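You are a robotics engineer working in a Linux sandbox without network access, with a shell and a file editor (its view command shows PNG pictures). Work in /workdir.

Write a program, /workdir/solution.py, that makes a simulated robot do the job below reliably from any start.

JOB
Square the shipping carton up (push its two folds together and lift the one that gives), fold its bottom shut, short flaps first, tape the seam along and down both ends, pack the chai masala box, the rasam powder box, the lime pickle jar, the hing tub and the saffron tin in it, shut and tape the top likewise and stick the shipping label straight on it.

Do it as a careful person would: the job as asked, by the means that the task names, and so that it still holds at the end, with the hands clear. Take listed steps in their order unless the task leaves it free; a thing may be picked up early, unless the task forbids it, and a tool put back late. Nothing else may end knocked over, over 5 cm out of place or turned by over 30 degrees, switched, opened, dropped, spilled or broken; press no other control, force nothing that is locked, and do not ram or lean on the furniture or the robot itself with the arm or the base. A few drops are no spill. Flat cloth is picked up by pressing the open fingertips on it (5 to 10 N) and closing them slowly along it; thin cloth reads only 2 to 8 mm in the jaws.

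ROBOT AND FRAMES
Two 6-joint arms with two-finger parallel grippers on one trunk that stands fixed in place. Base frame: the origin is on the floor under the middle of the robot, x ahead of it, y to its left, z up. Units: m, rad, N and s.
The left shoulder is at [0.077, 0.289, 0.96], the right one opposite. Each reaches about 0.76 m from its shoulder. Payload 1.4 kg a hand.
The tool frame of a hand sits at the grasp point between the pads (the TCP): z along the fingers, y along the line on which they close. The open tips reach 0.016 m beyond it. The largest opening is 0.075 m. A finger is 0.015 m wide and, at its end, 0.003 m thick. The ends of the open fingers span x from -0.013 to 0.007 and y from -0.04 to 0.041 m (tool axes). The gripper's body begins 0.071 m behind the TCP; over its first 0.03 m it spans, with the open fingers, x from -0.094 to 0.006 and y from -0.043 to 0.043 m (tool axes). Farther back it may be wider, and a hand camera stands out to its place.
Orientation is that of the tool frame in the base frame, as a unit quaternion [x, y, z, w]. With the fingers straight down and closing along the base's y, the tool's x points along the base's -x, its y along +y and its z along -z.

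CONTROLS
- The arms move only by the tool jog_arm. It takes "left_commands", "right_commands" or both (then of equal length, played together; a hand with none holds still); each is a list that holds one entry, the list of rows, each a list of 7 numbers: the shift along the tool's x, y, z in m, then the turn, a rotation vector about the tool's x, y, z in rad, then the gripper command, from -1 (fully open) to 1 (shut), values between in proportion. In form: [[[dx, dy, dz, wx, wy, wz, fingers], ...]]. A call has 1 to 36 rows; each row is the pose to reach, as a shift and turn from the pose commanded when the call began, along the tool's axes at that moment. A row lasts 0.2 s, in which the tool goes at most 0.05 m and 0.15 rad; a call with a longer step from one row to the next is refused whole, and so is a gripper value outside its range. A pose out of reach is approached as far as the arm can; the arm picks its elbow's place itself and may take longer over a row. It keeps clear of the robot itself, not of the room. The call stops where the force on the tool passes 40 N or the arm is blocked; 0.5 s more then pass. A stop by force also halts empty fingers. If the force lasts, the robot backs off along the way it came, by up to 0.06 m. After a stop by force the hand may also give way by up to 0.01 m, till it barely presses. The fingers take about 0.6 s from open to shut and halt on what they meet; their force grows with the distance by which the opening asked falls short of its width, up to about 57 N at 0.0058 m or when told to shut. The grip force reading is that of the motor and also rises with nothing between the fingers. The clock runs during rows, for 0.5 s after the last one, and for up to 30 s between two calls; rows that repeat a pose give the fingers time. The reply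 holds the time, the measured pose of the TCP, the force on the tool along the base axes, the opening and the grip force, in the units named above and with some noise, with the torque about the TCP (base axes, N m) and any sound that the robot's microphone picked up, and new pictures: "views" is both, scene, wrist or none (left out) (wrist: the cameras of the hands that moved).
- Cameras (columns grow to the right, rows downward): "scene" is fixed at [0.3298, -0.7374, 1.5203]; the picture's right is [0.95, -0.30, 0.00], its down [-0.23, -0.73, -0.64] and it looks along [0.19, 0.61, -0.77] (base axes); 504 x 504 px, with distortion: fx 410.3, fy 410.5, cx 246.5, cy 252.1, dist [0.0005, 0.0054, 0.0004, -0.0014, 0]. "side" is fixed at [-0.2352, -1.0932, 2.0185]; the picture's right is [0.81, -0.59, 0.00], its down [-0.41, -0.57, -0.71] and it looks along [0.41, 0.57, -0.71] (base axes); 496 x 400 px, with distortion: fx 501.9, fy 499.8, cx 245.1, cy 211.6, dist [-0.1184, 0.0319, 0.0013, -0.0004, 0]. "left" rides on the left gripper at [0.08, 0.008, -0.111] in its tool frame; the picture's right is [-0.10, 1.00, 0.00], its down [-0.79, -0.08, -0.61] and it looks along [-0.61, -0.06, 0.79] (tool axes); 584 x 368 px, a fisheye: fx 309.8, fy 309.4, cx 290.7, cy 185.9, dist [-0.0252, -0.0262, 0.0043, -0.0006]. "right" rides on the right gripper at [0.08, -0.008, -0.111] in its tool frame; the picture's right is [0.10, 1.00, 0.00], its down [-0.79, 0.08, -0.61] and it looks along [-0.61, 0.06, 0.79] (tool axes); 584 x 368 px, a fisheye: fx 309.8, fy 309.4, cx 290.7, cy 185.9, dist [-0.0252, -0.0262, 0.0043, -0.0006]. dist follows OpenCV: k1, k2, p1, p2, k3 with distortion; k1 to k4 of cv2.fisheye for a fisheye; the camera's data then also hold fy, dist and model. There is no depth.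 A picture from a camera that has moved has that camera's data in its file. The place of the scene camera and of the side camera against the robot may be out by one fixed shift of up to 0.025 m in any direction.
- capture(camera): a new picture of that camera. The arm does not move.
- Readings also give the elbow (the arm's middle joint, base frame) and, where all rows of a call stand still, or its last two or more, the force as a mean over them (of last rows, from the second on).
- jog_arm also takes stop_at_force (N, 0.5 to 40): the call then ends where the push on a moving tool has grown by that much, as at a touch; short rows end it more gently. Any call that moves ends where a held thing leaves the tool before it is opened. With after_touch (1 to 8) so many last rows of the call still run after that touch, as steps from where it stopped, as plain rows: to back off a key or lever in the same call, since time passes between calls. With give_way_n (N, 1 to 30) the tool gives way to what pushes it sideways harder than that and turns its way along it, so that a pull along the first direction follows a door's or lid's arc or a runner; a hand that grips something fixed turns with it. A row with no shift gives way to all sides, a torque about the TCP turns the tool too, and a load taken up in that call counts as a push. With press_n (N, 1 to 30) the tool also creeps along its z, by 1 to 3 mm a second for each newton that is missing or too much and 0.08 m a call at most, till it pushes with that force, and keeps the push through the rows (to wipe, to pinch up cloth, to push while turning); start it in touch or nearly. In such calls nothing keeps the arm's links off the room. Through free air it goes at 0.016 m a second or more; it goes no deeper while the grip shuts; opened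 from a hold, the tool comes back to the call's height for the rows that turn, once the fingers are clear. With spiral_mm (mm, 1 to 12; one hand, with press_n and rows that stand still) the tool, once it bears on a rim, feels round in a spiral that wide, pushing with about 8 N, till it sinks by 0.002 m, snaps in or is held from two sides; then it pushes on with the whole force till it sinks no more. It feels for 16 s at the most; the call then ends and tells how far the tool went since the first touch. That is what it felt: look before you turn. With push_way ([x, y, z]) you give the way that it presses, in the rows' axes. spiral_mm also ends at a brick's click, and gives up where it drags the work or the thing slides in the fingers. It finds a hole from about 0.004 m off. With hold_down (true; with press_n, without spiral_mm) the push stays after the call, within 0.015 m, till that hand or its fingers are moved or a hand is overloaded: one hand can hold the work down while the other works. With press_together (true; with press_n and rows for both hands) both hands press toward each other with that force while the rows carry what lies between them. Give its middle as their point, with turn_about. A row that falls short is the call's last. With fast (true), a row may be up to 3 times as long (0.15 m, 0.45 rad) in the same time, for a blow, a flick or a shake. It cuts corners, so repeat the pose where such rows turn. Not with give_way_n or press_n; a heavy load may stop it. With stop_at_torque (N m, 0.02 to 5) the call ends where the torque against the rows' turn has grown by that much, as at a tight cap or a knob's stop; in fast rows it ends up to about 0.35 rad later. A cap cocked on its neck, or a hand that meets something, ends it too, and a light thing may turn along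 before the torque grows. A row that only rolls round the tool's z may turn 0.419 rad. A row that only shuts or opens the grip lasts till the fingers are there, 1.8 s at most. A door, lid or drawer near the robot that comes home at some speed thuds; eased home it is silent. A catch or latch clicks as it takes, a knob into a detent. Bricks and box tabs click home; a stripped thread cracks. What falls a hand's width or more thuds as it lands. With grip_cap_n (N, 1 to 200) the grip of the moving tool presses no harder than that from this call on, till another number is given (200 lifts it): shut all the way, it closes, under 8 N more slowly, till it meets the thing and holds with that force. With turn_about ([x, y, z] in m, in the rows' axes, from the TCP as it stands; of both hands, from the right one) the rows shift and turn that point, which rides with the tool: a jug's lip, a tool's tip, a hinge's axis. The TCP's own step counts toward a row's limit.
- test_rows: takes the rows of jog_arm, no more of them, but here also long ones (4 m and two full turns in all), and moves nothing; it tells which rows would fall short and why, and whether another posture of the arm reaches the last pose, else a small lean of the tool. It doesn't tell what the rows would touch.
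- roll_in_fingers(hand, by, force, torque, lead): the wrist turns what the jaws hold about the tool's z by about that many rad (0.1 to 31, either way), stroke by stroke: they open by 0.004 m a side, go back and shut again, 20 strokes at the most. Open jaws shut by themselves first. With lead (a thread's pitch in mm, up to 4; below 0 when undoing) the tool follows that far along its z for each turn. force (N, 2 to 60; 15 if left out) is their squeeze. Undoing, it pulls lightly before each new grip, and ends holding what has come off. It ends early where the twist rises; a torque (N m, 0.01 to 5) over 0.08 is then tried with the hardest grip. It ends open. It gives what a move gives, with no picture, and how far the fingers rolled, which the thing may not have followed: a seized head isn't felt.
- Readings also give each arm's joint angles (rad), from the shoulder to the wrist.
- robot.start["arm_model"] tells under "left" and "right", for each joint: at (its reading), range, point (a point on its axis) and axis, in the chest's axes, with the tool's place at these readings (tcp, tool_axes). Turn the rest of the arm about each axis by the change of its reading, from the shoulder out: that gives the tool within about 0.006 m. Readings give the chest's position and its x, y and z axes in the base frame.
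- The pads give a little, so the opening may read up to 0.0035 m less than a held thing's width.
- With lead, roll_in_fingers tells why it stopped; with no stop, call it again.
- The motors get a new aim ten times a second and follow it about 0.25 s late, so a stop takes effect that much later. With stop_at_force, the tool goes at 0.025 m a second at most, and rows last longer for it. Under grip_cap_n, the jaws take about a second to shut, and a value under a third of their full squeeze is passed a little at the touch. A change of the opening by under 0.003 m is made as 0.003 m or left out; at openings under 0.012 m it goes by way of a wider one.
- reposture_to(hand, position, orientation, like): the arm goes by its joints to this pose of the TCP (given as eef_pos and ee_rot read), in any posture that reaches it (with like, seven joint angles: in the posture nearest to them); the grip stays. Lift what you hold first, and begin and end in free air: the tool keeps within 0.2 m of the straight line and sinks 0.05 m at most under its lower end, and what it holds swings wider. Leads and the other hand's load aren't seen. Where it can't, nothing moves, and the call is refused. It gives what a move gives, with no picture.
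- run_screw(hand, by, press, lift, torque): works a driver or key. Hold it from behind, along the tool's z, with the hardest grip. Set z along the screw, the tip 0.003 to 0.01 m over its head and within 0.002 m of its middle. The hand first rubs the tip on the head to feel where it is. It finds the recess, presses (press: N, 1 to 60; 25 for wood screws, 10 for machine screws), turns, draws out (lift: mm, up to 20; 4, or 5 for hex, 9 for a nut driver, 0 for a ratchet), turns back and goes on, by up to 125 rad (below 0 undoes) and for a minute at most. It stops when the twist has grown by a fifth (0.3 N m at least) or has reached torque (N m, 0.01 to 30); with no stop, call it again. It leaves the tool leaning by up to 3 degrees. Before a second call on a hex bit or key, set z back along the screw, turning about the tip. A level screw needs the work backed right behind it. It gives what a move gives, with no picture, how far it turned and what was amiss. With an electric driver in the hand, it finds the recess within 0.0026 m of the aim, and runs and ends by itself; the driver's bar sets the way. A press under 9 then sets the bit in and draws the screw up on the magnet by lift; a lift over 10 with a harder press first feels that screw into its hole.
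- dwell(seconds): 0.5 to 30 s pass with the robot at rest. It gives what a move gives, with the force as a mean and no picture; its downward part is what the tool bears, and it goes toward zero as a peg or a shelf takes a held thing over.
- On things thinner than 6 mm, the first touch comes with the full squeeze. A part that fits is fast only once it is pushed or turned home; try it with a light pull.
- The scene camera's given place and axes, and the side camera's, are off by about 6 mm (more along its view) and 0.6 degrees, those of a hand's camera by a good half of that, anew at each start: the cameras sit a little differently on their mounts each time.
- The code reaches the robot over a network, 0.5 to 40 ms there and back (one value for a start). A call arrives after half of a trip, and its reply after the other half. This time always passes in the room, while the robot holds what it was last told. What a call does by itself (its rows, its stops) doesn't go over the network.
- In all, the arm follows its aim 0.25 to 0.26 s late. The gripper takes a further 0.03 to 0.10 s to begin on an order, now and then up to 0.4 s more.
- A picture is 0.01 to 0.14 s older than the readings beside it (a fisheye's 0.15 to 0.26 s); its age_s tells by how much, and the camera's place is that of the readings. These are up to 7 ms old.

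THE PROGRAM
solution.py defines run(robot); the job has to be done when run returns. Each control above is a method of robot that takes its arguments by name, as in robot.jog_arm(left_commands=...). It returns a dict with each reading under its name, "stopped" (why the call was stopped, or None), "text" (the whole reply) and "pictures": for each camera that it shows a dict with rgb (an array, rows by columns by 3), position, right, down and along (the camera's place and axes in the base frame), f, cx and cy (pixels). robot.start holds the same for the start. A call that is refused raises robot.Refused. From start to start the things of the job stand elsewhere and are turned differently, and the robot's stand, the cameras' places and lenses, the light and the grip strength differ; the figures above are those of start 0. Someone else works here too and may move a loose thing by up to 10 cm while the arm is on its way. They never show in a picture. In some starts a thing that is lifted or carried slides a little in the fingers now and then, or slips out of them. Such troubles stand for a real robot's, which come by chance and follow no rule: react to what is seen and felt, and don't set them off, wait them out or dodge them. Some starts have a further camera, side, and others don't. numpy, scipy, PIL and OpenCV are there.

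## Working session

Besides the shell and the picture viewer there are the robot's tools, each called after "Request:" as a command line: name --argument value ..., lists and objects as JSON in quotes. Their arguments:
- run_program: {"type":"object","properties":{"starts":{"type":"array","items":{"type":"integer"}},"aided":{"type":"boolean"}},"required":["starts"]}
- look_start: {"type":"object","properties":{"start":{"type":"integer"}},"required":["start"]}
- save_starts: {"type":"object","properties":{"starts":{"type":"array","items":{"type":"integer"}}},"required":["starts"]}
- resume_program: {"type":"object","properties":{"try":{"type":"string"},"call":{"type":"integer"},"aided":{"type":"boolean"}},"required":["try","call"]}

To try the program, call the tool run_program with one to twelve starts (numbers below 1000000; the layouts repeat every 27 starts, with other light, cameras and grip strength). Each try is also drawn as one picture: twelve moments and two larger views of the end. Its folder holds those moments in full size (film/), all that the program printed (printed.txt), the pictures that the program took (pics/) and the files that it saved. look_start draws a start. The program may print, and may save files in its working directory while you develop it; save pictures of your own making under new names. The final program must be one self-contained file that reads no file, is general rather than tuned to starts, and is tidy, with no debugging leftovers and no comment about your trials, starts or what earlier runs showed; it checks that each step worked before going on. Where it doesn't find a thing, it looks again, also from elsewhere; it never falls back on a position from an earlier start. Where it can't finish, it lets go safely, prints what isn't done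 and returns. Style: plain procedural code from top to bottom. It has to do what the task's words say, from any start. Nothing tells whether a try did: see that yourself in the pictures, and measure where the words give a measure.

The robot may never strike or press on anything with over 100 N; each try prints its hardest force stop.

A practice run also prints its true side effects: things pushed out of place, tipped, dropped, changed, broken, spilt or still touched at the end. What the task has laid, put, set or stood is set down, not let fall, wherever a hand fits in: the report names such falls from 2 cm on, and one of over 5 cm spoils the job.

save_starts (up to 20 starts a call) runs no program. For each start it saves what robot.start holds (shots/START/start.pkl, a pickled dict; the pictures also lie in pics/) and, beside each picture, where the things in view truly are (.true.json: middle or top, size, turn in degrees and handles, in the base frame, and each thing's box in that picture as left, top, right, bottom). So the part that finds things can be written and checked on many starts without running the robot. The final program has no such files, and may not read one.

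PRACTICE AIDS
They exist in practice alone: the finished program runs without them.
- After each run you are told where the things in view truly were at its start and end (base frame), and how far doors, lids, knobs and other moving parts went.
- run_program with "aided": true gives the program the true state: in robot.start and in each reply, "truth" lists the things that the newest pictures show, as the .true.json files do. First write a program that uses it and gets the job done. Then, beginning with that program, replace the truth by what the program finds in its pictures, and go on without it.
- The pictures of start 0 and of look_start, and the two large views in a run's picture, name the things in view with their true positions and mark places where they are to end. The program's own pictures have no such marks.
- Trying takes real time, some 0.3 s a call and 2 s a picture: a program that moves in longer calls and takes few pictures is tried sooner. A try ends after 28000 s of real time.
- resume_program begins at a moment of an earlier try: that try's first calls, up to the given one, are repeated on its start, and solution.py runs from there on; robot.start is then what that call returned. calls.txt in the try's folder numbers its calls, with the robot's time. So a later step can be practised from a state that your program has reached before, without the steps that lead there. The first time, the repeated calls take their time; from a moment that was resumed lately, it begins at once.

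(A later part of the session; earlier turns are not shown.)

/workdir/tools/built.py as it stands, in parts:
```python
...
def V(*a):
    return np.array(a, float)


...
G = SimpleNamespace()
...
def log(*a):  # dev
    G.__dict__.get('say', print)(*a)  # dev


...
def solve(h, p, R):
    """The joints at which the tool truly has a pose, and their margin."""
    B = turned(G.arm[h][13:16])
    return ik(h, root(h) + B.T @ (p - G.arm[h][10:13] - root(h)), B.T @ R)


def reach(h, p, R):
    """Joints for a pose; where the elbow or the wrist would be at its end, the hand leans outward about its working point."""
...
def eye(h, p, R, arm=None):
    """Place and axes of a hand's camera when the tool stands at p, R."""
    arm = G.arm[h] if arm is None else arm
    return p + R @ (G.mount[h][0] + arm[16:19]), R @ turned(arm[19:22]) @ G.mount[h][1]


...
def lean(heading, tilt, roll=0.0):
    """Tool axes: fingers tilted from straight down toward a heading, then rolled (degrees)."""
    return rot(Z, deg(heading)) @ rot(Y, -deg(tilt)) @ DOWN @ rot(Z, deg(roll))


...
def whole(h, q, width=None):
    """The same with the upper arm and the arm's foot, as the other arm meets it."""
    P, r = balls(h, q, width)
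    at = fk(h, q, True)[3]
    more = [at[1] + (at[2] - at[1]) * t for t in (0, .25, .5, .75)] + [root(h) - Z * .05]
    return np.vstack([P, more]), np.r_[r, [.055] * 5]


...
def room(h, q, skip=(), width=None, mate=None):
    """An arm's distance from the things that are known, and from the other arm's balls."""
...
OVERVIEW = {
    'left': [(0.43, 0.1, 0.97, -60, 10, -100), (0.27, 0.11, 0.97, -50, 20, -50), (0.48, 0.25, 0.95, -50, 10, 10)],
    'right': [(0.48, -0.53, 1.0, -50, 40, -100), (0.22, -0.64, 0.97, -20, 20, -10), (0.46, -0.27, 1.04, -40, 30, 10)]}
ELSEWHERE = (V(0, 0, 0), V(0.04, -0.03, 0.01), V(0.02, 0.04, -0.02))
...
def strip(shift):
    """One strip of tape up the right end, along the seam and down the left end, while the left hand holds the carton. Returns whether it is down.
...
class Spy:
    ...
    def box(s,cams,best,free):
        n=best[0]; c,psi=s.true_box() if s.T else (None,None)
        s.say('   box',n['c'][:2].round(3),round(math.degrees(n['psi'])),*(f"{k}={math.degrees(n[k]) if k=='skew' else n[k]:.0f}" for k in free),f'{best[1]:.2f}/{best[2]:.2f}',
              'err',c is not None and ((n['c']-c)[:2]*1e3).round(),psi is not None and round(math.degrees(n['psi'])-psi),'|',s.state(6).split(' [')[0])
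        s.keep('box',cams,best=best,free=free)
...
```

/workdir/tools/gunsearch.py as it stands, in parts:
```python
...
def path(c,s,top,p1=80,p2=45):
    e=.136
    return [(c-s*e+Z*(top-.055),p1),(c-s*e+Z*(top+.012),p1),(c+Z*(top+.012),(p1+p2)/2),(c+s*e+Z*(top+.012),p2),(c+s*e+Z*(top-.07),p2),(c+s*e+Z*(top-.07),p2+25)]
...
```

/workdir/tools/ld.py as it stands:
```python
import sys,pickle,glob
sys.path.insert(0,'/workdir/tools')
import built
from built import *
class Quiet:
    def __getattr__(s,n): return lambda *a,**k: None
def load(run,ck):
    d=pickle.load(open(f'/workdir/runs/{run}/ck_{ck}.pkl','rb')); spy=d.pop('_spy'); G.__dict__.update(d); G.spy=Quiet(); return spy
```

```bash
cd /workdir; sed -n 1,257p src/seal.py | grep -v "# dev"
```

```text
from fold import *

# ---- Taping, and turning the carton over ----

# The tape sticks only near the seam; these shifts across it are tried in turn.
SEARCH = V(0, 0.011, -0.011, 0.022, -0.022)
# How far the roller goes down the end walls, and the places along the seam at which the tape is looked for.
LEG, TRACK = 0.04, np.r_[-0.158, -0.146, -0.134, np.linspace(-0.11, 0.11, 19), 0.134, 0.146, 0.158]


def roller_pose(box, u, z, pitch, along=0.0, down=0.0, v=0.0):
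    """The right hand's pose with the gun's roller over the seam, nose down by some degrees, and its push."""
    A = rot(Z, box[1])
    R = A @ rot(X, deg(pitch)) @ np.column_stack([-Y, Z, -X])
    return spot(box, v, u, z) + R @ (G.grasp[0] - ROLLER), R @ G.grasp[1], 1.0, A @ V(0, along, -down)


def roller_at(box):
    """Where the roller is by the arm's readings: across, along and above the carton."""
    return (fingertip('right') - box[0]) @ rot(Z, box[1])


def rips(ways, **kw):
    """Moves the hands slowly; returns whether tape was heard to come off the roll."""
    G.heard = ''
    go(ways, **{'step': 0.008, 'turn': 0.08, **kw})
    return 'rip' in G.heard


def tack():
    """Tapes the right half of the seam while the left hand holds the long flaps down."""
    box = (G.box.c, G.box.psi)
    for v in SEARCH:
        def at(u, z, *push):
            return roller_pose(box, u, z, 85, *push, v=v)
        travel({'right': at(-0.1, 0.05)}, pace=0.08)
        settle('right')
        stuck = rips({'right': [at(-0.1, 0.016), at(-0.1, 0.014, 0, 5), at(-0.1, 0.014, 0, 10), at(-0.1, 0.014, 0, 10), at(-0.085, 0.014, 2, 10)]})
        stuck = stuck and rips({'right': [at(-0.01, 0.014, 2, 10)]})
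        u = -0.01 if stuck else -0.085
        go({'right': [at(u, 0.014, 0, 4), at(u, 0.02), at(u - 0.01, 0.06), at(-0.1, 0.09), at(-0.17, 0.06)]}, step=0.02)
        if stuck:
            go({'left': [hold_pose(box, 0.002, 5), hold_pose(box, 0.004), hold_pose(box, 0.06)]}, step=0.015)
            see_box('left', free=('far', 'near'))
            if min(G.box.flaps['far'], G.box.flaps['near']) < 70:
                raise Trouble('the tape did not hold the flaps')
            set_box(far=90, near=90)
            return True
    raise Trouble('the tape would not stick')


def end_pose(box, v=0.0, gap=0.0, push=0.0, up=0.0):
    """The left hand's shut fingertips on the left end wall."""
    A = rot(Z, box[1])
    return (*tip(spot(box, v, LONG / 2 + 0.005 + gap, up - 0.032), A @ lean(-90, 45, -90)), 1.0, -A @ Y * push)


def gun_clamp(box, off, gap=0.0, push=0.0, up=0.0):
    """The shut carton between the left fingertips and the gun's roller, which are off its middle so as to turn it."""
    return {'left': end_pose(box, off, gap, push, up), 'right': roller_pose(box, -0.134 - gap, up - 0.04, 85, push, v=-off)}


def finger_clamp(box, off, gap=0.0, push=0.0, up=0.0):
    """The open carton between both hands' fingertips."""
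    return {h: clamp_pose(h, spot(box, SIDE[h] * off, 0, up - 0.045), box[1], 85, gap, push) for h in HANDS}


def taping_turn(x):
    """The carton's turn at which the gun reaches both its ends, by how far out it stands."""
    return deg(46 + 200 * (x - 0.43))


def slide_box(clamp, turn=lambda x: 0.0):
    """Slides the carton to the work place and turns it."""
    for attempt in range(4):
        c, psi, goal = G.box.c, G.box.psi, turn(G.work[0])
        near = np.abs(c[:2] - G.work).max() < 0.015 + 0.008 * attempt * (2 - G.box.legs)
        if near and abs(psi - turn(c[0])) < deg(4 + attempt):
            return
        off = -0.008 * np.sign(goal - psi) * (abs(goal - psi) > deg(8))

        def at(k, *a):
            return clamp((c + (V(*G.work, c[2]) - c) * k, psi + (goal - psi) * k), off, *a)
        travel(at(0, 0.03), grip=1.0, pace=0.08)
        together([at(0), at(0, 0, 2), at(0, 0, 3.5)], step=0.008)
        together([at(k, 0, 3.5) for k in (0.2, 0.4, 0.6, 0.8, 1, 1)], step=0.012, turn=0.07)
        make_good(at(1, 0, 3.5))
        together([at(1), at(1, 0.025), at(1, 0.03, 0, 0.05)], step=0.015)
        set_box(c=G.work, psi=goal)
        see_box(*(h for h in HANDS if not G.load[h]))


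def sight_gun(box):
    """Holds the gun over the carton and measures how it sits in the hand."""
    travel({'right': roller_pose(box, -0.02, 0.04, 68)}, pace=0.08)
    travel({'left': LOOKOUT['left']}, grip=1.0, hold=2)
    settle('right')
    cams = [dict(cam, arms=cam['arms'][:18]) for cam in map(snap, ('left', *G.watchers))]
    p, R = pose('right')
    A = R @ G.grasp[1].T

    def gun(x):
        return p + A @ (x[:3] - G.grasp[0]), A @ turned(V(x[3], x[4], 0))

    def shape(x):
        at, B = gun(x)
        return {kind: [at + lump @ B.T] for kind, lump in (('tape red / drab paper', ROLL), ('red / drab paper tape', HUB), ('red / drab paper', HANDLE))}
    x, pure, full = match(cams, shape, np.zeros(5), (0.005, 0.005, 0.005, 0.02, 0.04), 0.03)
    if pure > 0.85 and full > 0.3:
        at, B = gun(x - V(0.003, -0.002, 0, 0, 0))
        carry_gun((B.T @ (p - at), B.T @ R))
    go({'right': [roller_pose(box, -0.1, 0.06, 70), roller_pose(box, -0.17, 0.05, 76)]}, step=0.025)


def brace_pose(box, gap=0.0, down=0.0, along=0.0):
    """The left hand astride the far edge, with one pad on the top."""
    R = rot(Z, box[1]) @ lean(-135, 42, -90)
    p = spot(box, 0.058, 0.02, 0.002 + gap) - R @ V(0, -0.0375, 0.016)
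    return p, R, -1.0, lasting('left', p, R, rot(Z, box[1]) @ V(0, along, -down))


def roll_wall(box, s, start, end, pitch, guess):
    """Rolls over the left (1) or right (-1) end wall, farther to the side each time till the tape sticks. Returns where across it did, or None."""
    for side in guess + SEARCH:
        def at(u, z, push, trim=np.zeros(3)):
            return {'right': roller_pose(box, s * u, z + trim[2], pitch, -s * push, v=side + trim[0]), 'left': brace_pose(box, 0, 18, s * push * 0.35)}
        together([at(0.143, start, 0)], step=0.012)
        settle('right', tol=0.004)
        G.heard, trim = '', np.zeros(3)
        together([at(0.134, start, push) for push in (1, 3.5, 6)], step=0.006)
        for z in (start, end):
            together([at(0.134, z, 8, trim)] * 2, step=0.006)
            off = V(side, 0, z) - roller_at(box) * (1, 0, 1)
            if np.abs(off).max() > 0.004:
                trim = np.clip(trim + off, -0.012, 0.012)
                together([at(0.134, z, 8, trim)] * 2, step=0.004)
        firm = s * roller_at(box)[1] > 0.105
        together([at(0.134, end, 4, trim), at(0.136, end, 0), at(0.144, end, 0)], step=0.008)
        if not firm:
            break
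        if 'rip' in G.heard:
            return side
    return None


def roll_top(box, side):
    """Takes the tape over the right edge, along the seam and over the left edge.

    Returns how much higher than expected the roller ran, or None if the tape did not come off the roll all the way."""
    def at(*a, trim=0.0):
        return roller_pose(box, *a, v=side + trim)
    go({'right': [at(-0.142, 0.033, 76)]}, step=0.012)
    settle('right', tol=0.004)
    go({'right': [at(-0.106, 0.033, 75), at(-0.103, 0.014, 74), at(-0.103, 0.014, 74, 0, 5), at(-0.103, 0.014, 74, 0, 9)]}, step=0.008)
    trim, rise = -0.005, 0.0
    for u, pitch in ((-0.03, 68), (0.04, 57), (0.116, 42)):
        v, _, z = roller_at(box)
        trim, rise = np.clip(trim + 0.7 * (side - v), -0.012, 0.012), np.clip(z - 0.016, -0.004, 0.012)
        if z < 0.002 or not rips({'right': [at(u, 0.014 + rise, pitch, 1, 9, trim=trim)]}):
            return None
    go({'right': [at(0.116, 0.014 + rise, 42, 0, 4, trim=trim), at(0.118, 0.022 + rise, 40), at(0.147, 0.022 + rise, 40)]}, step=0.008)
    return rise


def strip(shift):
    """One strip of tape up the right end, along the seam and down the left end, while the left hand holds the carton. Returns whether it is down.

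    Pressed on the top, the gun yields away from the hand; the roller is aimed that much nearer, and by some shift."""
    box = (G.box.c, G.box.psi)

    def at(*a):
        return roller_pose(box, *a)
    sight_gun(box)
    travel({'left': brace_pose(box, 0.03)}, grip=-1.0)
    settle('left')
    G.point['left'] = V(0, -0.0375, 0.016)
    go({'left': [brace_pose(box, 0.002)] + [brace_pose(box, 0, down) for down in (6, 12, 18, 18)]}, step=0.01)
    travel({'right': at(-0.155, -LEG, 84)}, pace=0.08)
    side = roll_wall(box, -1, -LEG, -0.008, 84, 0.0)
    rise = None if side is None else roll_top(box, 1.3 * side + shift - (0.008 if G.box.legs else 0.003))
    laid = rise is not None and roll_wall(box, 1, rise - 0.008, rise - LEG, 40, 1.3 * side) is not None
    u = roller_at(box)[1]
    u, pitch = u + 0.012 * np.sign(u), np.interp(u, (-0.14, 0.14), (80, 48))
    go({'right': [(*aim('right'), 1.0, 0 * Z), at(u, max(-0.03, roller_at(box)[2] + 0.01), pitch), at(u, 0.09, max(70, pitch))]}, step=0.015)
    go({'left': [brace_pose(box, 0, 12), brace_pose(box, 0, 6), brace_pose(box), brace_pose(box, 0.04)]}, step=0.02)
    unload('left')
    travel({'left': LOOKOUT['left']})
    go({'right': [at(min(u, 0), 0.07, 70), at(-0.17, 0.06, 70)]}, step=0.025)
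    see_box('left')
    return laid and (tape_seen(TRACK) < 0).sum() < 2


def seal():
    """Tapes the seam that is on top; for that the carton is turned so that the gun reaches both ends."""
    def work():
        if tacked:
            leave('left')
            see_box('left')
        fetch_gun()
        if not tacked:
            tacked.append(tack())
        if not any(laid):
            slide_box(gun_clamp, taping_turn)
            laid.append(strip(shift))
        if any(laid) and G.box.legs:
            slide_box(gun_clamp)
        lay_gun(G.rack)
    tacked, laid = [], []
    for shift in (0.0, 0.006, -0.006, 0.0):
        with_gun(work)
        if any(laid):
            return
    raise Trouble('the tape is not down all along')


def clamp_pose(h, p, psi, turn, gap=0.0, squeeze=0.0):
    """Shut fingertips on an end wall, on an axis through p that the carton can swing round; the hand is turned about that axis."""
    A, s = rot(Z, psi), SIDE[h]
    start, tilt, roll = (60, 55 - turn / 8, 0) if h == 'left' else (75, 45, 180)
    R = A @ rot(Y, deg(turn - start)) @ lean(-90 * s, tilt, roll)
    return (*tip(p + A @ Y * s * (0.128 + gap), R), 1.0, -s * squeeze * A @ Y)


def flip():
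    """Turns the carton over: held near its open end, it swings round as it is lifted, and is set down on its taped bottom."""
    def at(p, psi, *a):
        return {h: clamp_pose(h, p, psi, *a) for h in HANDS}

    def over(dx, z, *a):
        return at(V(G.work[0] + dx, G.work[1], TABLE + z), 0.0, *a)
    box, G.work = see_box(*HANDS), G.packing
    for across, high in ((-0.026, 0.1), (-0.03, 0.097), (-0.022, 0.102)):
        p = V(*spot(box, across, 0, 0)[:2], TABLE + high)
        travel(at(p, box[1], 0, 0.026), grip=1.0)
        settle(*HANDS)
        together([at(p, box[1], 0, 0, squeeze) for squeeze in (0, 2, 5, 10, 10)], step=0.008)
        aloft = [over(-0.02, 0.175, turn, 0, 10) for turn in (0, 0, 0, 0, 0, 0, 45, 45, 85, 85, 85)]
        together([over(-0.024, 0.14, 0, 0, 10)] + aloft, step=0.008)
        together([over(-0.02, 0.14, 85, 0, 10), over(0.01, 0.12, 85, 0, 10), over(0.035, 0.087, 85, 0, 10)], step=0.008)
        together([over(0.035, 0.087, 85, 0, 5), over(0.035, 0.087, 85), over(0.035, 0.1, 85, 0.03)], step=0.008)
        set_box(c=G.work, psi=0.0, skew=0.0, legs=False, **dict.fromkeys(SIDES, 0))
        box = see_box(*HANDS, free=HANDS)
        if G.box.sure > 0.9 and tape_seen(V(-0.215, -0.205, -0.195, 0.195, 0.205, 0.215)).sum() > 0:
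            straighten()
            return slide_box(finger_clamp)
    raise Trouble('the carton did not come to stand on its bottom')
```

```bash
cd /workdir; grep -v "# dev" src/carton.py | sed -n 1,140p; grep -n "LOOKOUT" src/*.py | head -5; grep -n "^def look" -A12 src/*.py; grep -n "^def snap" -A12 src/*.py
```

```text
from things import *

# ---- The carton as it lies or stands ----

# Half the height of the carton's walls.
RIM = 0.051
SIDES = ('left', 'right', 'far', 'near')
CARDBOARD = 'card tape / table paper'
# Poses from which the hands watch the carton.
LOOKOUT = {'left': (V(0.28, 0.13, 1.04), lean(-72, 38, -70)), 'right': (V(0.22, -0.34, 1.02), lean(0, 45, -35))}


def sides(c, psi, skew=0.0):
    """For each side of a carton whose rim has its middle at c: the middle of its hinge, its outward direction and its length."""
    square, leaning = rot(Z, psi), rot(Z, psi + skew)
    return {'left': (c + square @ Y * LONG / 2 - Z * CARD, leaning @ Y, WIDE), 'right': (c - square @ Y * LONG / 2 - Z * CARD, -leaning @ Y, WIDE),
            'far': (c + leaning @ X * WIDE / 2, square @ X, LONG), 'near': (c - leaning @ X * WIDE / 2, -square @ X, LONG)}


def panels(c, psi, skew, flaps, legs):
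    """Walls and upper flaps as (middle of one edge, its direction, way to the opposite edge, length); legs: the lower flaps are straight."""
    out = {}
    for name, (hinge, n, length) in sides(c, psi, skew).items():
        a, along = deg(flaps[name]), np.cross(Z, n)
        out['wall ' + name] = (hinge, along, -Z * (2 * (hinge[2] - c[2] + RIM) + (FLAP if legs else 0.002)), length)
        out['flap ' + name] = (hinge, along, (Z * math.cos(a) - n * math.sin(a)) * FLAP, length - 0.006)
    return out


def sheets(parts):
    """The panels, with their thickness, cut into lumps that are small enough to stay convex in a fisheye's picture."""
    out = []
    for mid, along, way, length in parts.values():
        A = np.array([along * length, way, unit(np.cross(along, way)) * CARD])
        out += [mid + cuboid(a, a + 0.5, 0, 1, -0.5, 0.5) @ A for a in (-0.5, 0)]
    return out


def set_box(**news):
    """Notes what is known of the standing carton (c, psi, skew, legs, angles of the upper flaps), also as obstacles."""
    box = G.box
    for key, value in news.items():
        (box.flaps if key in SIDES else vars(box))[key] = value
    box.c = V(*box.c[:2], TABLE + (2 * RIM + FLAP if box.legs else 2 * RIM + 0.002))
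    G.blocks.pop('carton', None)
    for name, (mid, along, way, length) in panels(box.c, box.psi, box.skew, box.flaps, box.legs).items():
        G.blocks[name] = (mid + way / 2, frame(way, x=along), V(length, CARD, np.linalg.norm(way)) / 2)
    return box.c, box.psi


def look(*hands):
    """New pictures from the fixed cameras, and from these hands once they are at their lookouts."""
    away = {h: LOOKOUT[h] for h in hands if np.abs(reach(h, *LOOKOUT[h]) - G.q[h]).max() > 0.02 or G.grip[h] > -1}
    if away:
        travel(away, grip=-1.0, hold=2)
    G.cams = [snap(name) for name in (*hands, *G.watchers)]
    return G.cams


def fit_box(cams, legs, free, guess=None, loose=1.0):
    """Fits the standing carton's place, and its skew and flaps if named in free. Returns the news, the fit's purity and its score."""
    box = G.box
    rim = TABLE + (2 * RIM + FLAP if legs else 2 * RIM + 0.002)

    def news(x):
        return {'skew': box.skew, **box.flaps, 'c': V(x[0], x[1], rim), 'psi': x[2], 'legs': legs, **dict(zip(free, x[3:]))}

    def shape(x):
        n = news(x)
        return {CARDBOARD: sheets(panels(n['c'], n['psi'], n['skew'], n, legs))}
    x = [*(guess or (*box.c[:2], box.psi)), *(box.skew if k == 'skew' else box.flaps[k] for k in free)]
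    steps = [0.012 * loose, 0.012 * loose, 0.08 * loose, *(0.08 if k == 'skew' else 12 for k in free)]
    x, pure, _ = match(cams, shape, x, steps, 0.04 * loose)
    return news(x), pure, covered(cams, shape(x))


def covered(cams, parts):
    """The share of the cardboard in and just round an outline that lies inside it."""
    inside = near = 0.0
    for w in windows(cams, parts, 0.03):
        for crop, mask in outlines(w, parts):
            reach = int(0.025 * w[2] * w[0]['f'][0] / np.linalg.norm(parts[CARDBOARD][0][0] - w[0]['p'])) | 1
            card = np.maximum(crop, 0) / w[2] ** 2
            inside += card[mask > 0].sum()
            near += card[cv2.dilate(mask, np.ones((2 * reach + 1,) * 2)) > 0].sum()
    return inside / (near + 1)


def see_box(*hands, free=(), close=()):
    """Measures the standing carton, also with hands that stay close to it; returns the middle of its rim and its turn."""
    cams = look(*hands) + [snap(h) for h in close]
    best = fit_box(cams, G.box.legs, free)
    if min(best[1:]) < 0.94:
        tries = [fit_box(cams, G.box.legs, free, (*(G.box.c[:2] + d), G.box.psi), 3.0) for d in ((0, 0), (0.06, 0), (-0.06, 0), (0, 0.06), (0, -0.06))]
        best = max([best] + tries, key=lambda e: e[1] + e[2])
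    G.box.sure = min(best[1:])
    set_box(**best[0])
    return G.box.c, G.box.psi


def tape_seen(way):
    """What the last look showed at some distances along the seam from its middle and on down the end walls: tape (1), bare card (-1) or neither."""
    A, u = rot(Z, G.box.psi), np.clip(way, -0.122, 0.122)
    across = V(-0.045, -0.012, 0.012, 0.045)[:, None]
    P = G.box.c + np.stack(np.broadcast_arrays(across, u, 0.002 - np.abs(way - u)), -1) @ A.T
    out = np.where((way == u)[:, None], Z, np.sign(u)[:, None] * (A @ Y))
    tape, bare = np.zeros((2, len(way)), bool)
    for cam in G.cams:
        brown(cam)
        px, to = project(cam, P), cam['p'] - P[1]
        rb, rg = sample(cam['rb'], px), sample(cam['rg'], px)
        card = is_card(rb, rg) & in_view(cam, px, 2) & (sample(unhidden(cam), px) > 0.9)
        shown = card[0] & card[3] & ((to * out).sum(1) > 0.2 * np.linalg.norm(to, axis=1))
        more = rb[1:3].max(0) - np.maximum(rb[0], rb[3])
        tape, bare = tape | (shown & (more > 0.13)), bare | (shown & card[1] & card[2])
    return np.where(tape, 1, -1 * bare)


def lying_frame(x):
    """Middle and axes of the opened carton as it lies on a long wall, bottom flaps toward the robot; x = (x, y, turn, skew)."""
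    return V(x[0], x[1], TABLE + WIDE / 2 * math.cos(x[3]) + CARD / 2), rot(Z, x[2]) @ rot(Y, -math.pi / 2)


def lying_shape(x):
    mid, A = lying_frame(x)
    return {CARDBOARD: [mid + lump @ A.T for lump in sheets(panels(Z * RIM, 0, x[3], dict.fromkeys(SIDES, 0), True))]}


def see_lying(guess):
    """Place (x, y, turn, skew) of the lying carton and how well that fits."""
    cams = look(*HANDS)
    fits = [match(cams, lying_shape, (*guess[:3], deg(skew)), (0.015, 0.015, 0.08, 0.15), 0.07) for skew in (-18, -45, -75)]
    x, pure, cover = max(((x, pure, covered(cams, lying_shape(x))) for x, pure, _ in fits), key=lambda e: e[1] + e[2])
    return x, min(pure, cover)


def see_flat(guess):
    """Place (x, y, turn) of the flat carton, looked for near a guess and then everywhere."""
    cams = look(*HANDS)

src/carton.py:10:LOOKOUT = {'left': (V(0.28, 0.13, 1.04), lean(-72, 38, -70)), 'right': (V(0.22, -0.34, 1.02), lean(0, 45, -35))}
src/carton.py:53:    away = {h: LOOKOUT[h] for h in hands if np.abs(reach(h, *LOOKOUT[h]) - G.q[h]).max() > 0.02 or G.grip[h] > -1}
src/erect.py:164:    travel({'left': LOOKOUT['left']}, grip=-1.0)
src/job.py:63:    travel(LOOKOUT, grip=-1.0)
src/pack.py:159:    travel({'left': LOOKOUT['left']}, grip=-1.0)
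src/carton.py:51:def look(*hands):
src/carton.py-52-    """New pictures from the fixed cameras, and from these hands once they are at their lookouts."""
src/carton.py-53-    away = {h: LOOKOUT[h] for h in hands if np.abs(reach(h, *LOOKOUT[h]) - G.q[h]).max() > 0.02 or G.grip[h] > -1}
src/carton.py-54-    if away:
src/carton.py-55-        travel(away, grip=-1.0, hold=2)
src/carton.py-56-    G.cams = [snap(name) for name in (*hands, *G.watchers)]
src/carton.py-57-    if hands: log('   lookout', *((lag(h) * 1000).round() for h in hands)) if max(np.linalg.norm(lag(h)) for h in hands) > 0.007 else 0  # dev
src/carton.py-58-    return G.cams
src/carton.py-59-
src/carton.py-60-
src/carton.py-61-def fit_box(cams, legs, free, guess=None, loose=1.0):
src/carton.py-62-    """Fits the standing carton's place, and its skew and flaps if named in free. Returns the news, the fit's purity and its score."""
src/carton.py-63-    box = G.box
src/vision.py:11:def snap(name):
src/vision.py-12-    """A new picture, with the balls of the white arm links (18) and of what the right hand holds, which hide things."""
src/vision.py-13-    ask(G.robot.capture, camera=name)
src/vision.py-14-    arms = {h: np.column_stack(whole(h, joints(h))) for h in HANDS}
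src/vision.py-15-    return dict(view(name), arms=np.vstack([arms['left'][-9:], arms['right'][-9:], arms['right'][-12 - len(G.held['right']):-12]]))
src/vision.py-16-
src/vision.py-17-
src/vision.py-18-def unhidden(cam):
src/vision.py-19-    """One where a picture is not covered by the arms, else zero."""
src/vision.py-20-    mask = np.ones(cam['rgb'].shape[:2], np.float32)
src/vision.py-21-    for ball in cam.get('arms', ()):
src/vision.py-22-        ray = ball[:3] - cam['p']
src/vision.py-23-        if ray @ cam['R'][:, 2] > ball[3] + 0.03:
```

```bash
cd /workdir; cat > /tmp/t4.py <<'EOF'
import sys,re,os; sys.path.insert(0,'/workdir/tools')
from ld import *
np.set_printoptions(precision=2,suppress=True,linewidth=200)
load('124_start129',4)
mate=whole('left',G.q['left'])
for a in range(3):
    print([round(room('right',reach('right',V(*o[:3])+ELSEWHERE[a],lean(*o[3:])),(),.075,mate),3) for o in OVERVIEW['right']])
load('124_start129',8)
mate=whole('left',G.q['left'])
for a in range(3):
    print([round(room('right',reach('right',V(*o[:3])+ELSEWHERE[a],lean(*o[3:])),(),.075,mate),3) for o in OVERVIEW['right']])
load('124_start126',6)
c=G.box.c; out=[]
for hd in range(-180,180,15):
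  for tilt in range(0,61,10):
    for roll in range(-180,180,30):
      for up in (.24,.28):
        R=lean(hd,tilt,roll); p,C=eye('left',np.zeros(3),R)
        if C[2,2]>-.93: continue
        P=c+Z*up-p
        q,m=solve('left',P,R)
        if m>.15: out.append((round(C[2,2],2),hd,tilt,roll,up,round(m,2),round(room('left',q,(),.075),3),(P-c).round(3)))
for o in sorted(out,key=lambda o:o[0]-o[5]*.1-min(o[6],.03)*3)[:12]: print(o)
EOF
python3 /tmp/t4.py; grep -h "hunt" runs/1{1[2-9],2[0-4]}_start*/log.txt | awk '{k=$1} k!=p{print $5} {p=k}' | sort -n | tr '\n' ' '
```

```text
[np.float64(0.163), np.float64(0.178), np.float64(0.098)]
[np.float64(0.173), np.float64(0.186), np.float64(0.112)]
[np.float64(0.128), np.float64(0.148), np.float64(0.072)]
[np.float64(0.163), np.float64(0.178), np.float64(0.182)]
[np.float64(0.173), np.float64(0.186), np.float64(0.198)]
[np.float64(0.146), np.float64(0.148), np.float64(0.143)]
(np.float64(-0.96), -15, 30, 150, 0.28, np.float64(0.19), np.float64(0.059), array([-0.01, -0.03,  0.15]))
(np.float64(-1.0), 15, 40, -180, 0.24, np.float64(0.19), np.float64(0.011), array([0.01, 0.01, 0.11]))
(np.float64(-0.96), -15, 30, 150, 0.24, np.float64(0.19), np.float64(0.022), array([-0.01, -0.03,  0.11]))
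(np.float64(-0.93), 0, 50, 150, 0.28, 0.18, np.float64(0.032), array([ 0.04, -0.03,  0.15]))
(np.float64(-0.93), -15, 20, 150, 0.24, np.float64(0.2), np.float64(0.024), array([-0.04, -0.02,  0.11]))
(np.float64(-0.96), 0, 40, 150, 0.24, 0.15, np.float64(0.009), array([ 0.02, -0.03,  0.11]))
(np.float64(-0.93), 0, 50, 150, 0.24, np.float64(0.32), np.float64(-0.001), array([ 0.04, -0.03,  0.11]))
16.6 16.7 16.7 16.8 16.8 19.6 19.7 24.8 33.0 33.5 34.6 36.7 37.6 37.8 39.0 
```

```bash
cd /workdir; cat runs/1{0[3-4],19,2[0-3]}_start*/log.txt runs/124_start129/log.txt | grep -E "found (hing|saffron|lime|chai|rasam)" | sed 's/.*found //; s/\[/ /; s/\]/ /' | awk '{n=NF; dz=$(n-2); if ($(n-1)>0.65 && $n>0.4) printf "%d\n", dz*1000}' | sort -n | uniq -c | tr '\n' ';'; echo; grep -n "def drum" -A4 src/*.py
```

```text
      1 -4860;      1 -3247;      1 -3176;      1 -1190;      1 -1187;      1 -820;      1 -807;      1 -289;      1 -194;      1 -160;      1 -143;      1 -124;      1 -105;      1 -80;      1 -53;      1 -49;      1 -42;      1 -31;      1 -26;      1 -25;      1 -24;      2 -23;      1 -22;      1 -21;      3 -20;      1 -19;      3 -18;      2 -17;      2 -16;      1 -7;      6 -6;     16 -5;     22 -4;     35 -3;     39 -2;     38 -1;    113 0;     24 1;     17 2;     12 3;      1 4;      4 5;      2 7;      3 9;      3 10;      4 11;      3 13;      2 14;      2 15;      1 18;      1 20;      1 21;      1 25;      1 27;      1 30;      1 330;      1 332;      1 359;      1 381;      1 431;      1 477;      1 523;      1 637;      1 707;      1 864;      1 880;      1 1082;      1 1085;      1 1086;      1 1112;      1 1323;      1 1377;      1 1563;      1 1581;      1 1584;      1 1589;      1 2240;      1 2297;      1 2532;      1 2534;      1 2562;      1 2574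;
src/vision.py:34:def drum(x, y, r, z0, z1):
src/vision.py-35-    return np.array([(x + r * math.cos(a), y + r * math.sin(a), z) for a in np.arange(16) * math.pi / 8 for z in (z0, z1)])
src/vision.py-36-
src/vision.py-37-
src/vision.py-38-def placed(x, P):
```

```bash
cd /workdir; for f in runs/1{19,2[0-3]}_start*/log.txt runs/124_start129/log.txt; do grep -E "found (hing|saffron|lime|chai|rasam)" $f | sed 's/.*found //; s/\[/ /; s/\]/ /' | awk -v r=$(basename $(dirname $f)) '{n=NF; dz=$(n-2); if ($(n-1)>0.65 && $n>0.4 && (dz>0.0075||dz<-0.0075)) print r, $0}'; done | head -40
```

```text
119_start40 saffron tin  0.4271 0.3956 0.     0.0187  0.91 0.43
119_start40 saffron tin  0.4517 0.3886 0.     0.0273  0.92 0.48
120_start47 saffron tin   0.6577  0.0146  0.     -0.0079  0.99 0.78
121_start35 chai masala box   0.4077  0.1505  1.5265 -0.0174  0.95 0.55
121_start35 chai masala box   0.405   0.1458  1.5019 -0.0166  0.95 0.63
123_start17 lime pickle jar   0.3563  0.0406 -0.6206  0.0115  0.8 0.61
123_start17 chai masala box  0.3539 0.1166 1.764  0.0118  0.89 0.67
123_start17 chai masala box  0.3528 0.118  1.5893 0.0148  0.84 0.59
123_start17 rasam powder box  0.5197 0.3089 2.3336 0.0102  0.85 0.68
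123_start17 rasam powder box   0.5274  0.313  -0.7475  0.0209  0.69 0.71
123_start17 lime pickle jar   0.3645  0.2798  0.     -0.0239  0.94 0.6
123_start17 lime pickle jar   0.3757  0.2522 -3.7662  0.009   0.99 0.62
123_start17 rasam powder box   0.5574  0.2374  2.0495 -0.0429  0.9 0.61
123_start17 rasam powder box   0.5385  0.2339  3.6906 -0.0254  0.91 0.42
123_start17 hing tub   0.4145  0.185   0.     -0.0268  0.93 0.78
123_start18 hing tub   0.5854  0.1661 -0.7596  0.0092  0.85 0.73
123_start18 lime pickle jar   0.4641 -0.0053  1.218   0.0254  0.76 0.62
123_start18 chai masala box   0.3814  0.2513 -0.4394  0.0137  0.82 0.64
123_start18 rasam powder box   0.3921  0.0175 -0.3888  0.0131  0.8 0.8
123_start18 rasam powder box  0.3937 0.0019 1.6833 0.0309  0.75 0.65
123_start18 lime pickle jar   0.4837  0.3003  0.     -0.0177  0.87 0.77
123_start18 chai masala box   0.3878  0.2236 -0.3343 -0.0216  0.91 0.79
123_start18 hing tub   0.5127  0.1826  0.     -0.0222  0.84 0.67
123_start21 chai masala box  0.421  0.2293 0.6108 0.0116  0.83 0.61
123_start21 chai masala box  0.4233 0.2325 0.4769 0.0148  0.75 0.53
123_start21 rasam powder box   0.5337  0.1612 -1.3552  0.0135  0.88 0.67
123_start21 rasam powder box   0.5542  0.1551 -0.0147  0.0218  0.8 0.64
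123_start21 hing tub   0.3835  0.3326  0.     -0.0207  0.9 0.59
123_start21 chai masala box   0.4183  0.2236 -0.1533 -0.0186  0.92 0.79
123_start21 rasam powder box   0.3799  0.0796 -0.173  -0.0166  0.95 0.96
123_start21 rasam powder box   0.3731  0.0832 -0.198   0.0103  0.85 0.73
123_start21 lime pickle jar  0.5436 0.0206 2.7187 0.0155  0.86 0.68
123_start21 lime pickle jar   0.4998  0.1257  0.     -0.0243  0.9 0.67
123_start26 hing tub  0.5311 0.0252 2.8289 0.0076  0.79 0.79
123_start26 chai masala box  0.4362 0.1447 2.5421 0.0105  0.75 0.59
123_start26 chai masala box   0.4395  0.1429 -0.1848  0.0151  0.66 0.5
123_start26 rasam powder box   0.566   0.3056 -0.1941  0.009   0.92 0.57
123_start26 hing tub   0.549   0.1847  0.     -0.0205  0.85 0.61
123_start26 rasam powder box   0.3484  0.2819  1.3099 -0.0317  0.86 0.74
123_start26 rasam powder box   0.3627  0.2827  2.8942 -0.018   0.84 0.73
```

```bash
cd /workdir; grep -E "saffron" runs/119_start40/log.txt | cut -c1-150; grep -E "chai" runs/121_start35/log.txt | cut -c1-150; python3 - <<'EOF'
import json,glob
for s,n in ((13,'saffron tin'),(8,'chai masala box')):
    for f in glob.glob(f'/workdir/shots/{s}/pics/*.true.json')[:9]:
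        for t in json.load(open(f))['things']:
            if t['name']==n or 'hing' in t['name']: print(s,t['name'],t['centre'])
EOF
```

```text
[27 54s]    found saffron tin [0.4271 0.3956 0.     0.0187] 0.91 0.43
[27 54s]      err saffron tin [-145.   30.]  tilt 0
[312 565s]    slot saffron tin 0.51 [ 27. -84.   3.   8.] [ 0.009  0.    49.     0.046]
[316 570s]    found saffron tin [0.4517 0.3886 0.     0.0273] 0.92 0.48
[324 582s]    found saffron tin [0.5752 0.3646 0.     0.0013] 0.99 0.87
[324 582s]    slot saffron tin 0.51 [ 27. -84.   3.   8.] [  0.017 -45.     49.      0.046]
[330 587s]    found saffron tin [0.5747 0.3667 0.     0.0002] 1 0.68
[330 587s]      err saffron tin [3. 0.]  tilt 0
[333 592s]    gripped saffron tin 0.0446 0.046
[342 608s]    put saffron tin 0.0446 [-0. -2.  3.] 0
[344 612s]      err saffron tin [ 3. -3.]  tilt 0
[27 52s]    found chai masala box [ 0.4086  0.1235  1.5292 -0.0056] 0.95 0.71
[27 52s]      err chai masala box [ 3. -4.] 2 tilt 0
[63 104s]    in the way ['chai masala box']
[67 109s]    found chai masala box [ 0.4077  0.1505  1.5265 -0.0174] 0.95 0.55
[75 121s]    found chai masala box [0.4067 0.1222 1.4961 0.0003] 0.95 0.71
[81 125s]    found chai masala box [ 0.405   0.1458  1.5019 -0.0166] 0.95 0.63
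[86 132s]    gripped chai masala box 0.033 0.034
[93 142s]    put chai masala box 0.033 [-0.  0.  2.] 0
[95 145s]      err chai masala box [7. 1.] -1 tilt 0
[374 645s]    slot chai masala box 0.82 [32. 78. -3.  4.] [ 0.025  2.133 18.     0.034]
[380 653s]    found chai masala box [ 0.5916  0.3195 -3.1204 -0.0045] 0.98 0.73
[380 653s]      err chai masala box [4. 1.] -1 tilt 0
[385 660s]    gripped chai masala box 0.033 0.034
[392 673s]    put chai masala box 0.033 [ 1.  1. -2.] 0
[394 677s]      err chai masala box [-1.  4.] 1 tilt 0
13 hing tub [0.418, 0.388, 0.771]
13 saffron tin [0.57, 0.365, 0.758]
13 hing tub [0.418, 0.388, 0.771]
13 saffron tin [0.57, 0.365, 0.758]
13 hing tub [0.418, 0.388, 0.771]
13 saffron tin [0.57, 0.365, 0.758]
13 hing tub [0.418, 0.388, 0.771]
13 saffron tin [0.57, 0.365, 0.758]
8 chai masala box [0.416, 0.13, 0.777]
8 hing tub [0.446, 0.233, 0.771]
8 chai masala box [0.416, 0.13, 0.777]
8 hing tub [0.446, 0.233, 0.771]
8 chai masala box [0.416, 0.13, 0.777]
8 hing tub [0.446, 0.233, 0.771]
8 chai masala box [0.416, 0.13, 0.777]
8 hing tub [0.446, 0.233, 0.771]
```

```bash
cd /workdir; python3 - <<'EOF'
import glob,re
seen=set()
for f in sorted(glob.glob('runs/*_start*/log.txt')):
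    r=f.split('/')[1]
    if int(r[:3])<98 or r[:3]=='123': continue
    for l in open(f):
        m=re.search(r'err (gun|label|hing tub|saffron tin|lime pickle jar|chai masala box|rasam powder box) \[ *(-?\d+)\. +(-?\d+)\.\] *(-?\d+)?',l)
        if m:
            seen.add(int(r.split('start')[1])%27)
            if max(abs(int(m[2])),abs(int(m[3])))>14 or m[4] and abs(int(m[4]))>12: print(r,l.strip()[:90])
print(sorted(set(range(27))-seen))
EOF
cat tools/test_things.py | head -30; ls runs/079_start*/d_over* | wc -l; ls runs/125_start134
```

```text
098_start12 [36 86s]      err gun [  68. -783.] 179 tilt 0
098_start12 [36 86s]      err hing tub [-338.  388.]  tilt 0
098_start12 [36 86s]      err saffron tin [168. 788.]  tilt 0
098_start12 [36 86s]      err lime pickle jar [-166.  500.]  tilt 0
098_start12 [36 86s]      err chai masala box [-230.  739.] 2 tilt 0
098_start12 [36 86s]      err rasam powder box [-44. 786.] 2 tilt 0
098_start12 [36 86s]      err label [283. 450.] -178 tilt 0
098_start12 [42 94s]      err gun [  65. -784.] 180 tilt 0
098_start12 [54 110s]      err gun [ -102. -1063.] 180 tilt 0
098_start12 [94 167s]      err hing tub [-337.  387.]  tilt 0
098_start7 [49 78s]      err chai masala box [-1.  7.] 48 tilt 0
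098_start7 [61 95s]      err chai masala box [6. 4.] -63 tilt 0
098_start7 [73 111s]      err chai masala box [7. 5.] -61 tilt 0
098_start9 [363 654s]      err chai masala box [ -5. -19.] 19 tilt 0
100_start7 [244 422s]      err gun [-19.  -6.] -2 tilt 0
101_start1 [510 863s]      err hing tub [  6. -15.]  tilt 0
104_start51 [339 591s]      err saffron tin [  1. -17.]  tilt 0
105_start43 [227 406s]      err gun [16. 16.] -2 tilt 50
112_start43 [199 367s]      err gun [ 22. -58.] 19 tilt 90
112_start43 [205 372s]      err gun [ 10. -61.] 28 tilt 90
113_start43 [214 391s]      err gun [18. 48.] 24 tilt 0
113_start43 [235 416s]      err gun [-7. 20.] -1 tilt 0
114_start43 [226 407s]      err gun [-9. 28.] 2 tilt 0
114_start43 [242 426s]      err gun [-11.  16.] 16 tilt 0
114_start43 [262 447s]      err gun [-17.  23.] 0 tilt 0
116_start43 [213 387s]      err gun [-32.  49.] 38 tilt 0
117_start43 [213 388s]      err gun [ 24. -23.] -11 tilt 0
119_start40 [27 54s]      err saffron tin [-145.   30.]  tilt 0
121_start29 [280 491s]      err gun [-15.  -2.] 2 tilt 0
121_start31 [356 630s]      err hing tub [ -5. -25.]  tilt 0
124_start134 [48 90s]      err gun [ 4. 24.] -30 tilt 0
124_start134 [63 110s]      err gun [ 3. 26.] -31 tilt 0
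124_start134 [80 133s]      err gun [ 6. 27.] -30 tilt 0
124_start134 [97 156s]      err gun [ 7. 24.] -29 tilt 0
[14, 15]
import sys; sys.path.insert(0,'/workdir/src'); sys.path.insert(0,'/workdir/tools')
from things import *
import types; G.spy=None
import pickle,glob,time
import importlib.util
def grid(ims,cols):
    h=max(i.shape[0] for i in ims); w=max(i.shape[1] for i in ims)
    M=np.zeros(((len(ims)+cols-1)//cols*h,cols*w,3),np.uint8)
    for k,i in enumerate(ims): M[k//cols*h:k//cols*h+i.shape[0],k%cols*w:k%cols*w+i.shape[1]]=i
    return M
def true_flat(T):
    b=T['shipping carton back wall']; l=T['shipping carton left wall']
    u=unit((V(*l['centre'])-V(*b['centre']))*V(1,1,0)); c=V(*b['centre'])+u*0.085
    return V(c[0],c[1],math.atan2(u[1],u[0])-math.pi/2)
def load(f):
    d=pickle.load(open(f,'rb')); G.cast=d['cast']; G.level={}; G.at={}; tf=true_flat(d['T']); fl=d['flat']; dy=(fl[2]-tf[2]+math.pi)%(2*math.pi)-math.pi
    d['to']=lambda t: V(*(fl[:2]+(rot(Z,dy)@V(*(V(*t['centre'][:2])-tf[:2]),0))[:2]),deg(t['yaw'])+dy)
    return d
if __name__=='__main__':
  ims=[]; Q=[]; G.say=lambda *a: Q.append(a)
  for f in sorted(glob.glob(f'/workdir/runs/{sys.argv[1]}*/d_over.pkl')):
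    d=load(f); T=d['T']; cams=[c for c in d['cams'] if c['name']!='side' or len(sys.argv)>2]; t0=time.time(); out=[]
    def err(x,n,per,off=0):
        q=f'{Q[-1][-2]:.2f}/{Q[-1][-1]:.2f}'
        if x is None: return 'NONE '+q
        e=x-d['to'](T[n]); return f'{e[0]*1e3:.0f},{e[1]*1e3:.0f}'+(f',{(math.degrees(e[2])-off+per/2)%per-per/2:.0f}' if per else '')+' '+q
    G.at['leaflet']=find_leaflet(cams); G.at['gun']=find_gun(cams); out.append(err(G.at['gun'],'red tape gun',360))
    for n in GOODS:
        x=find_good(cams,n); out.append(err(x,n,0 if GOODS[n][3] else 180))
        if x is not None: G.at[n]=x
12
calls.txt
ck_surveyed.pkl
d_over_027.pkl
film
film.png
log.txt
pics
printed.txt
solution.py
```

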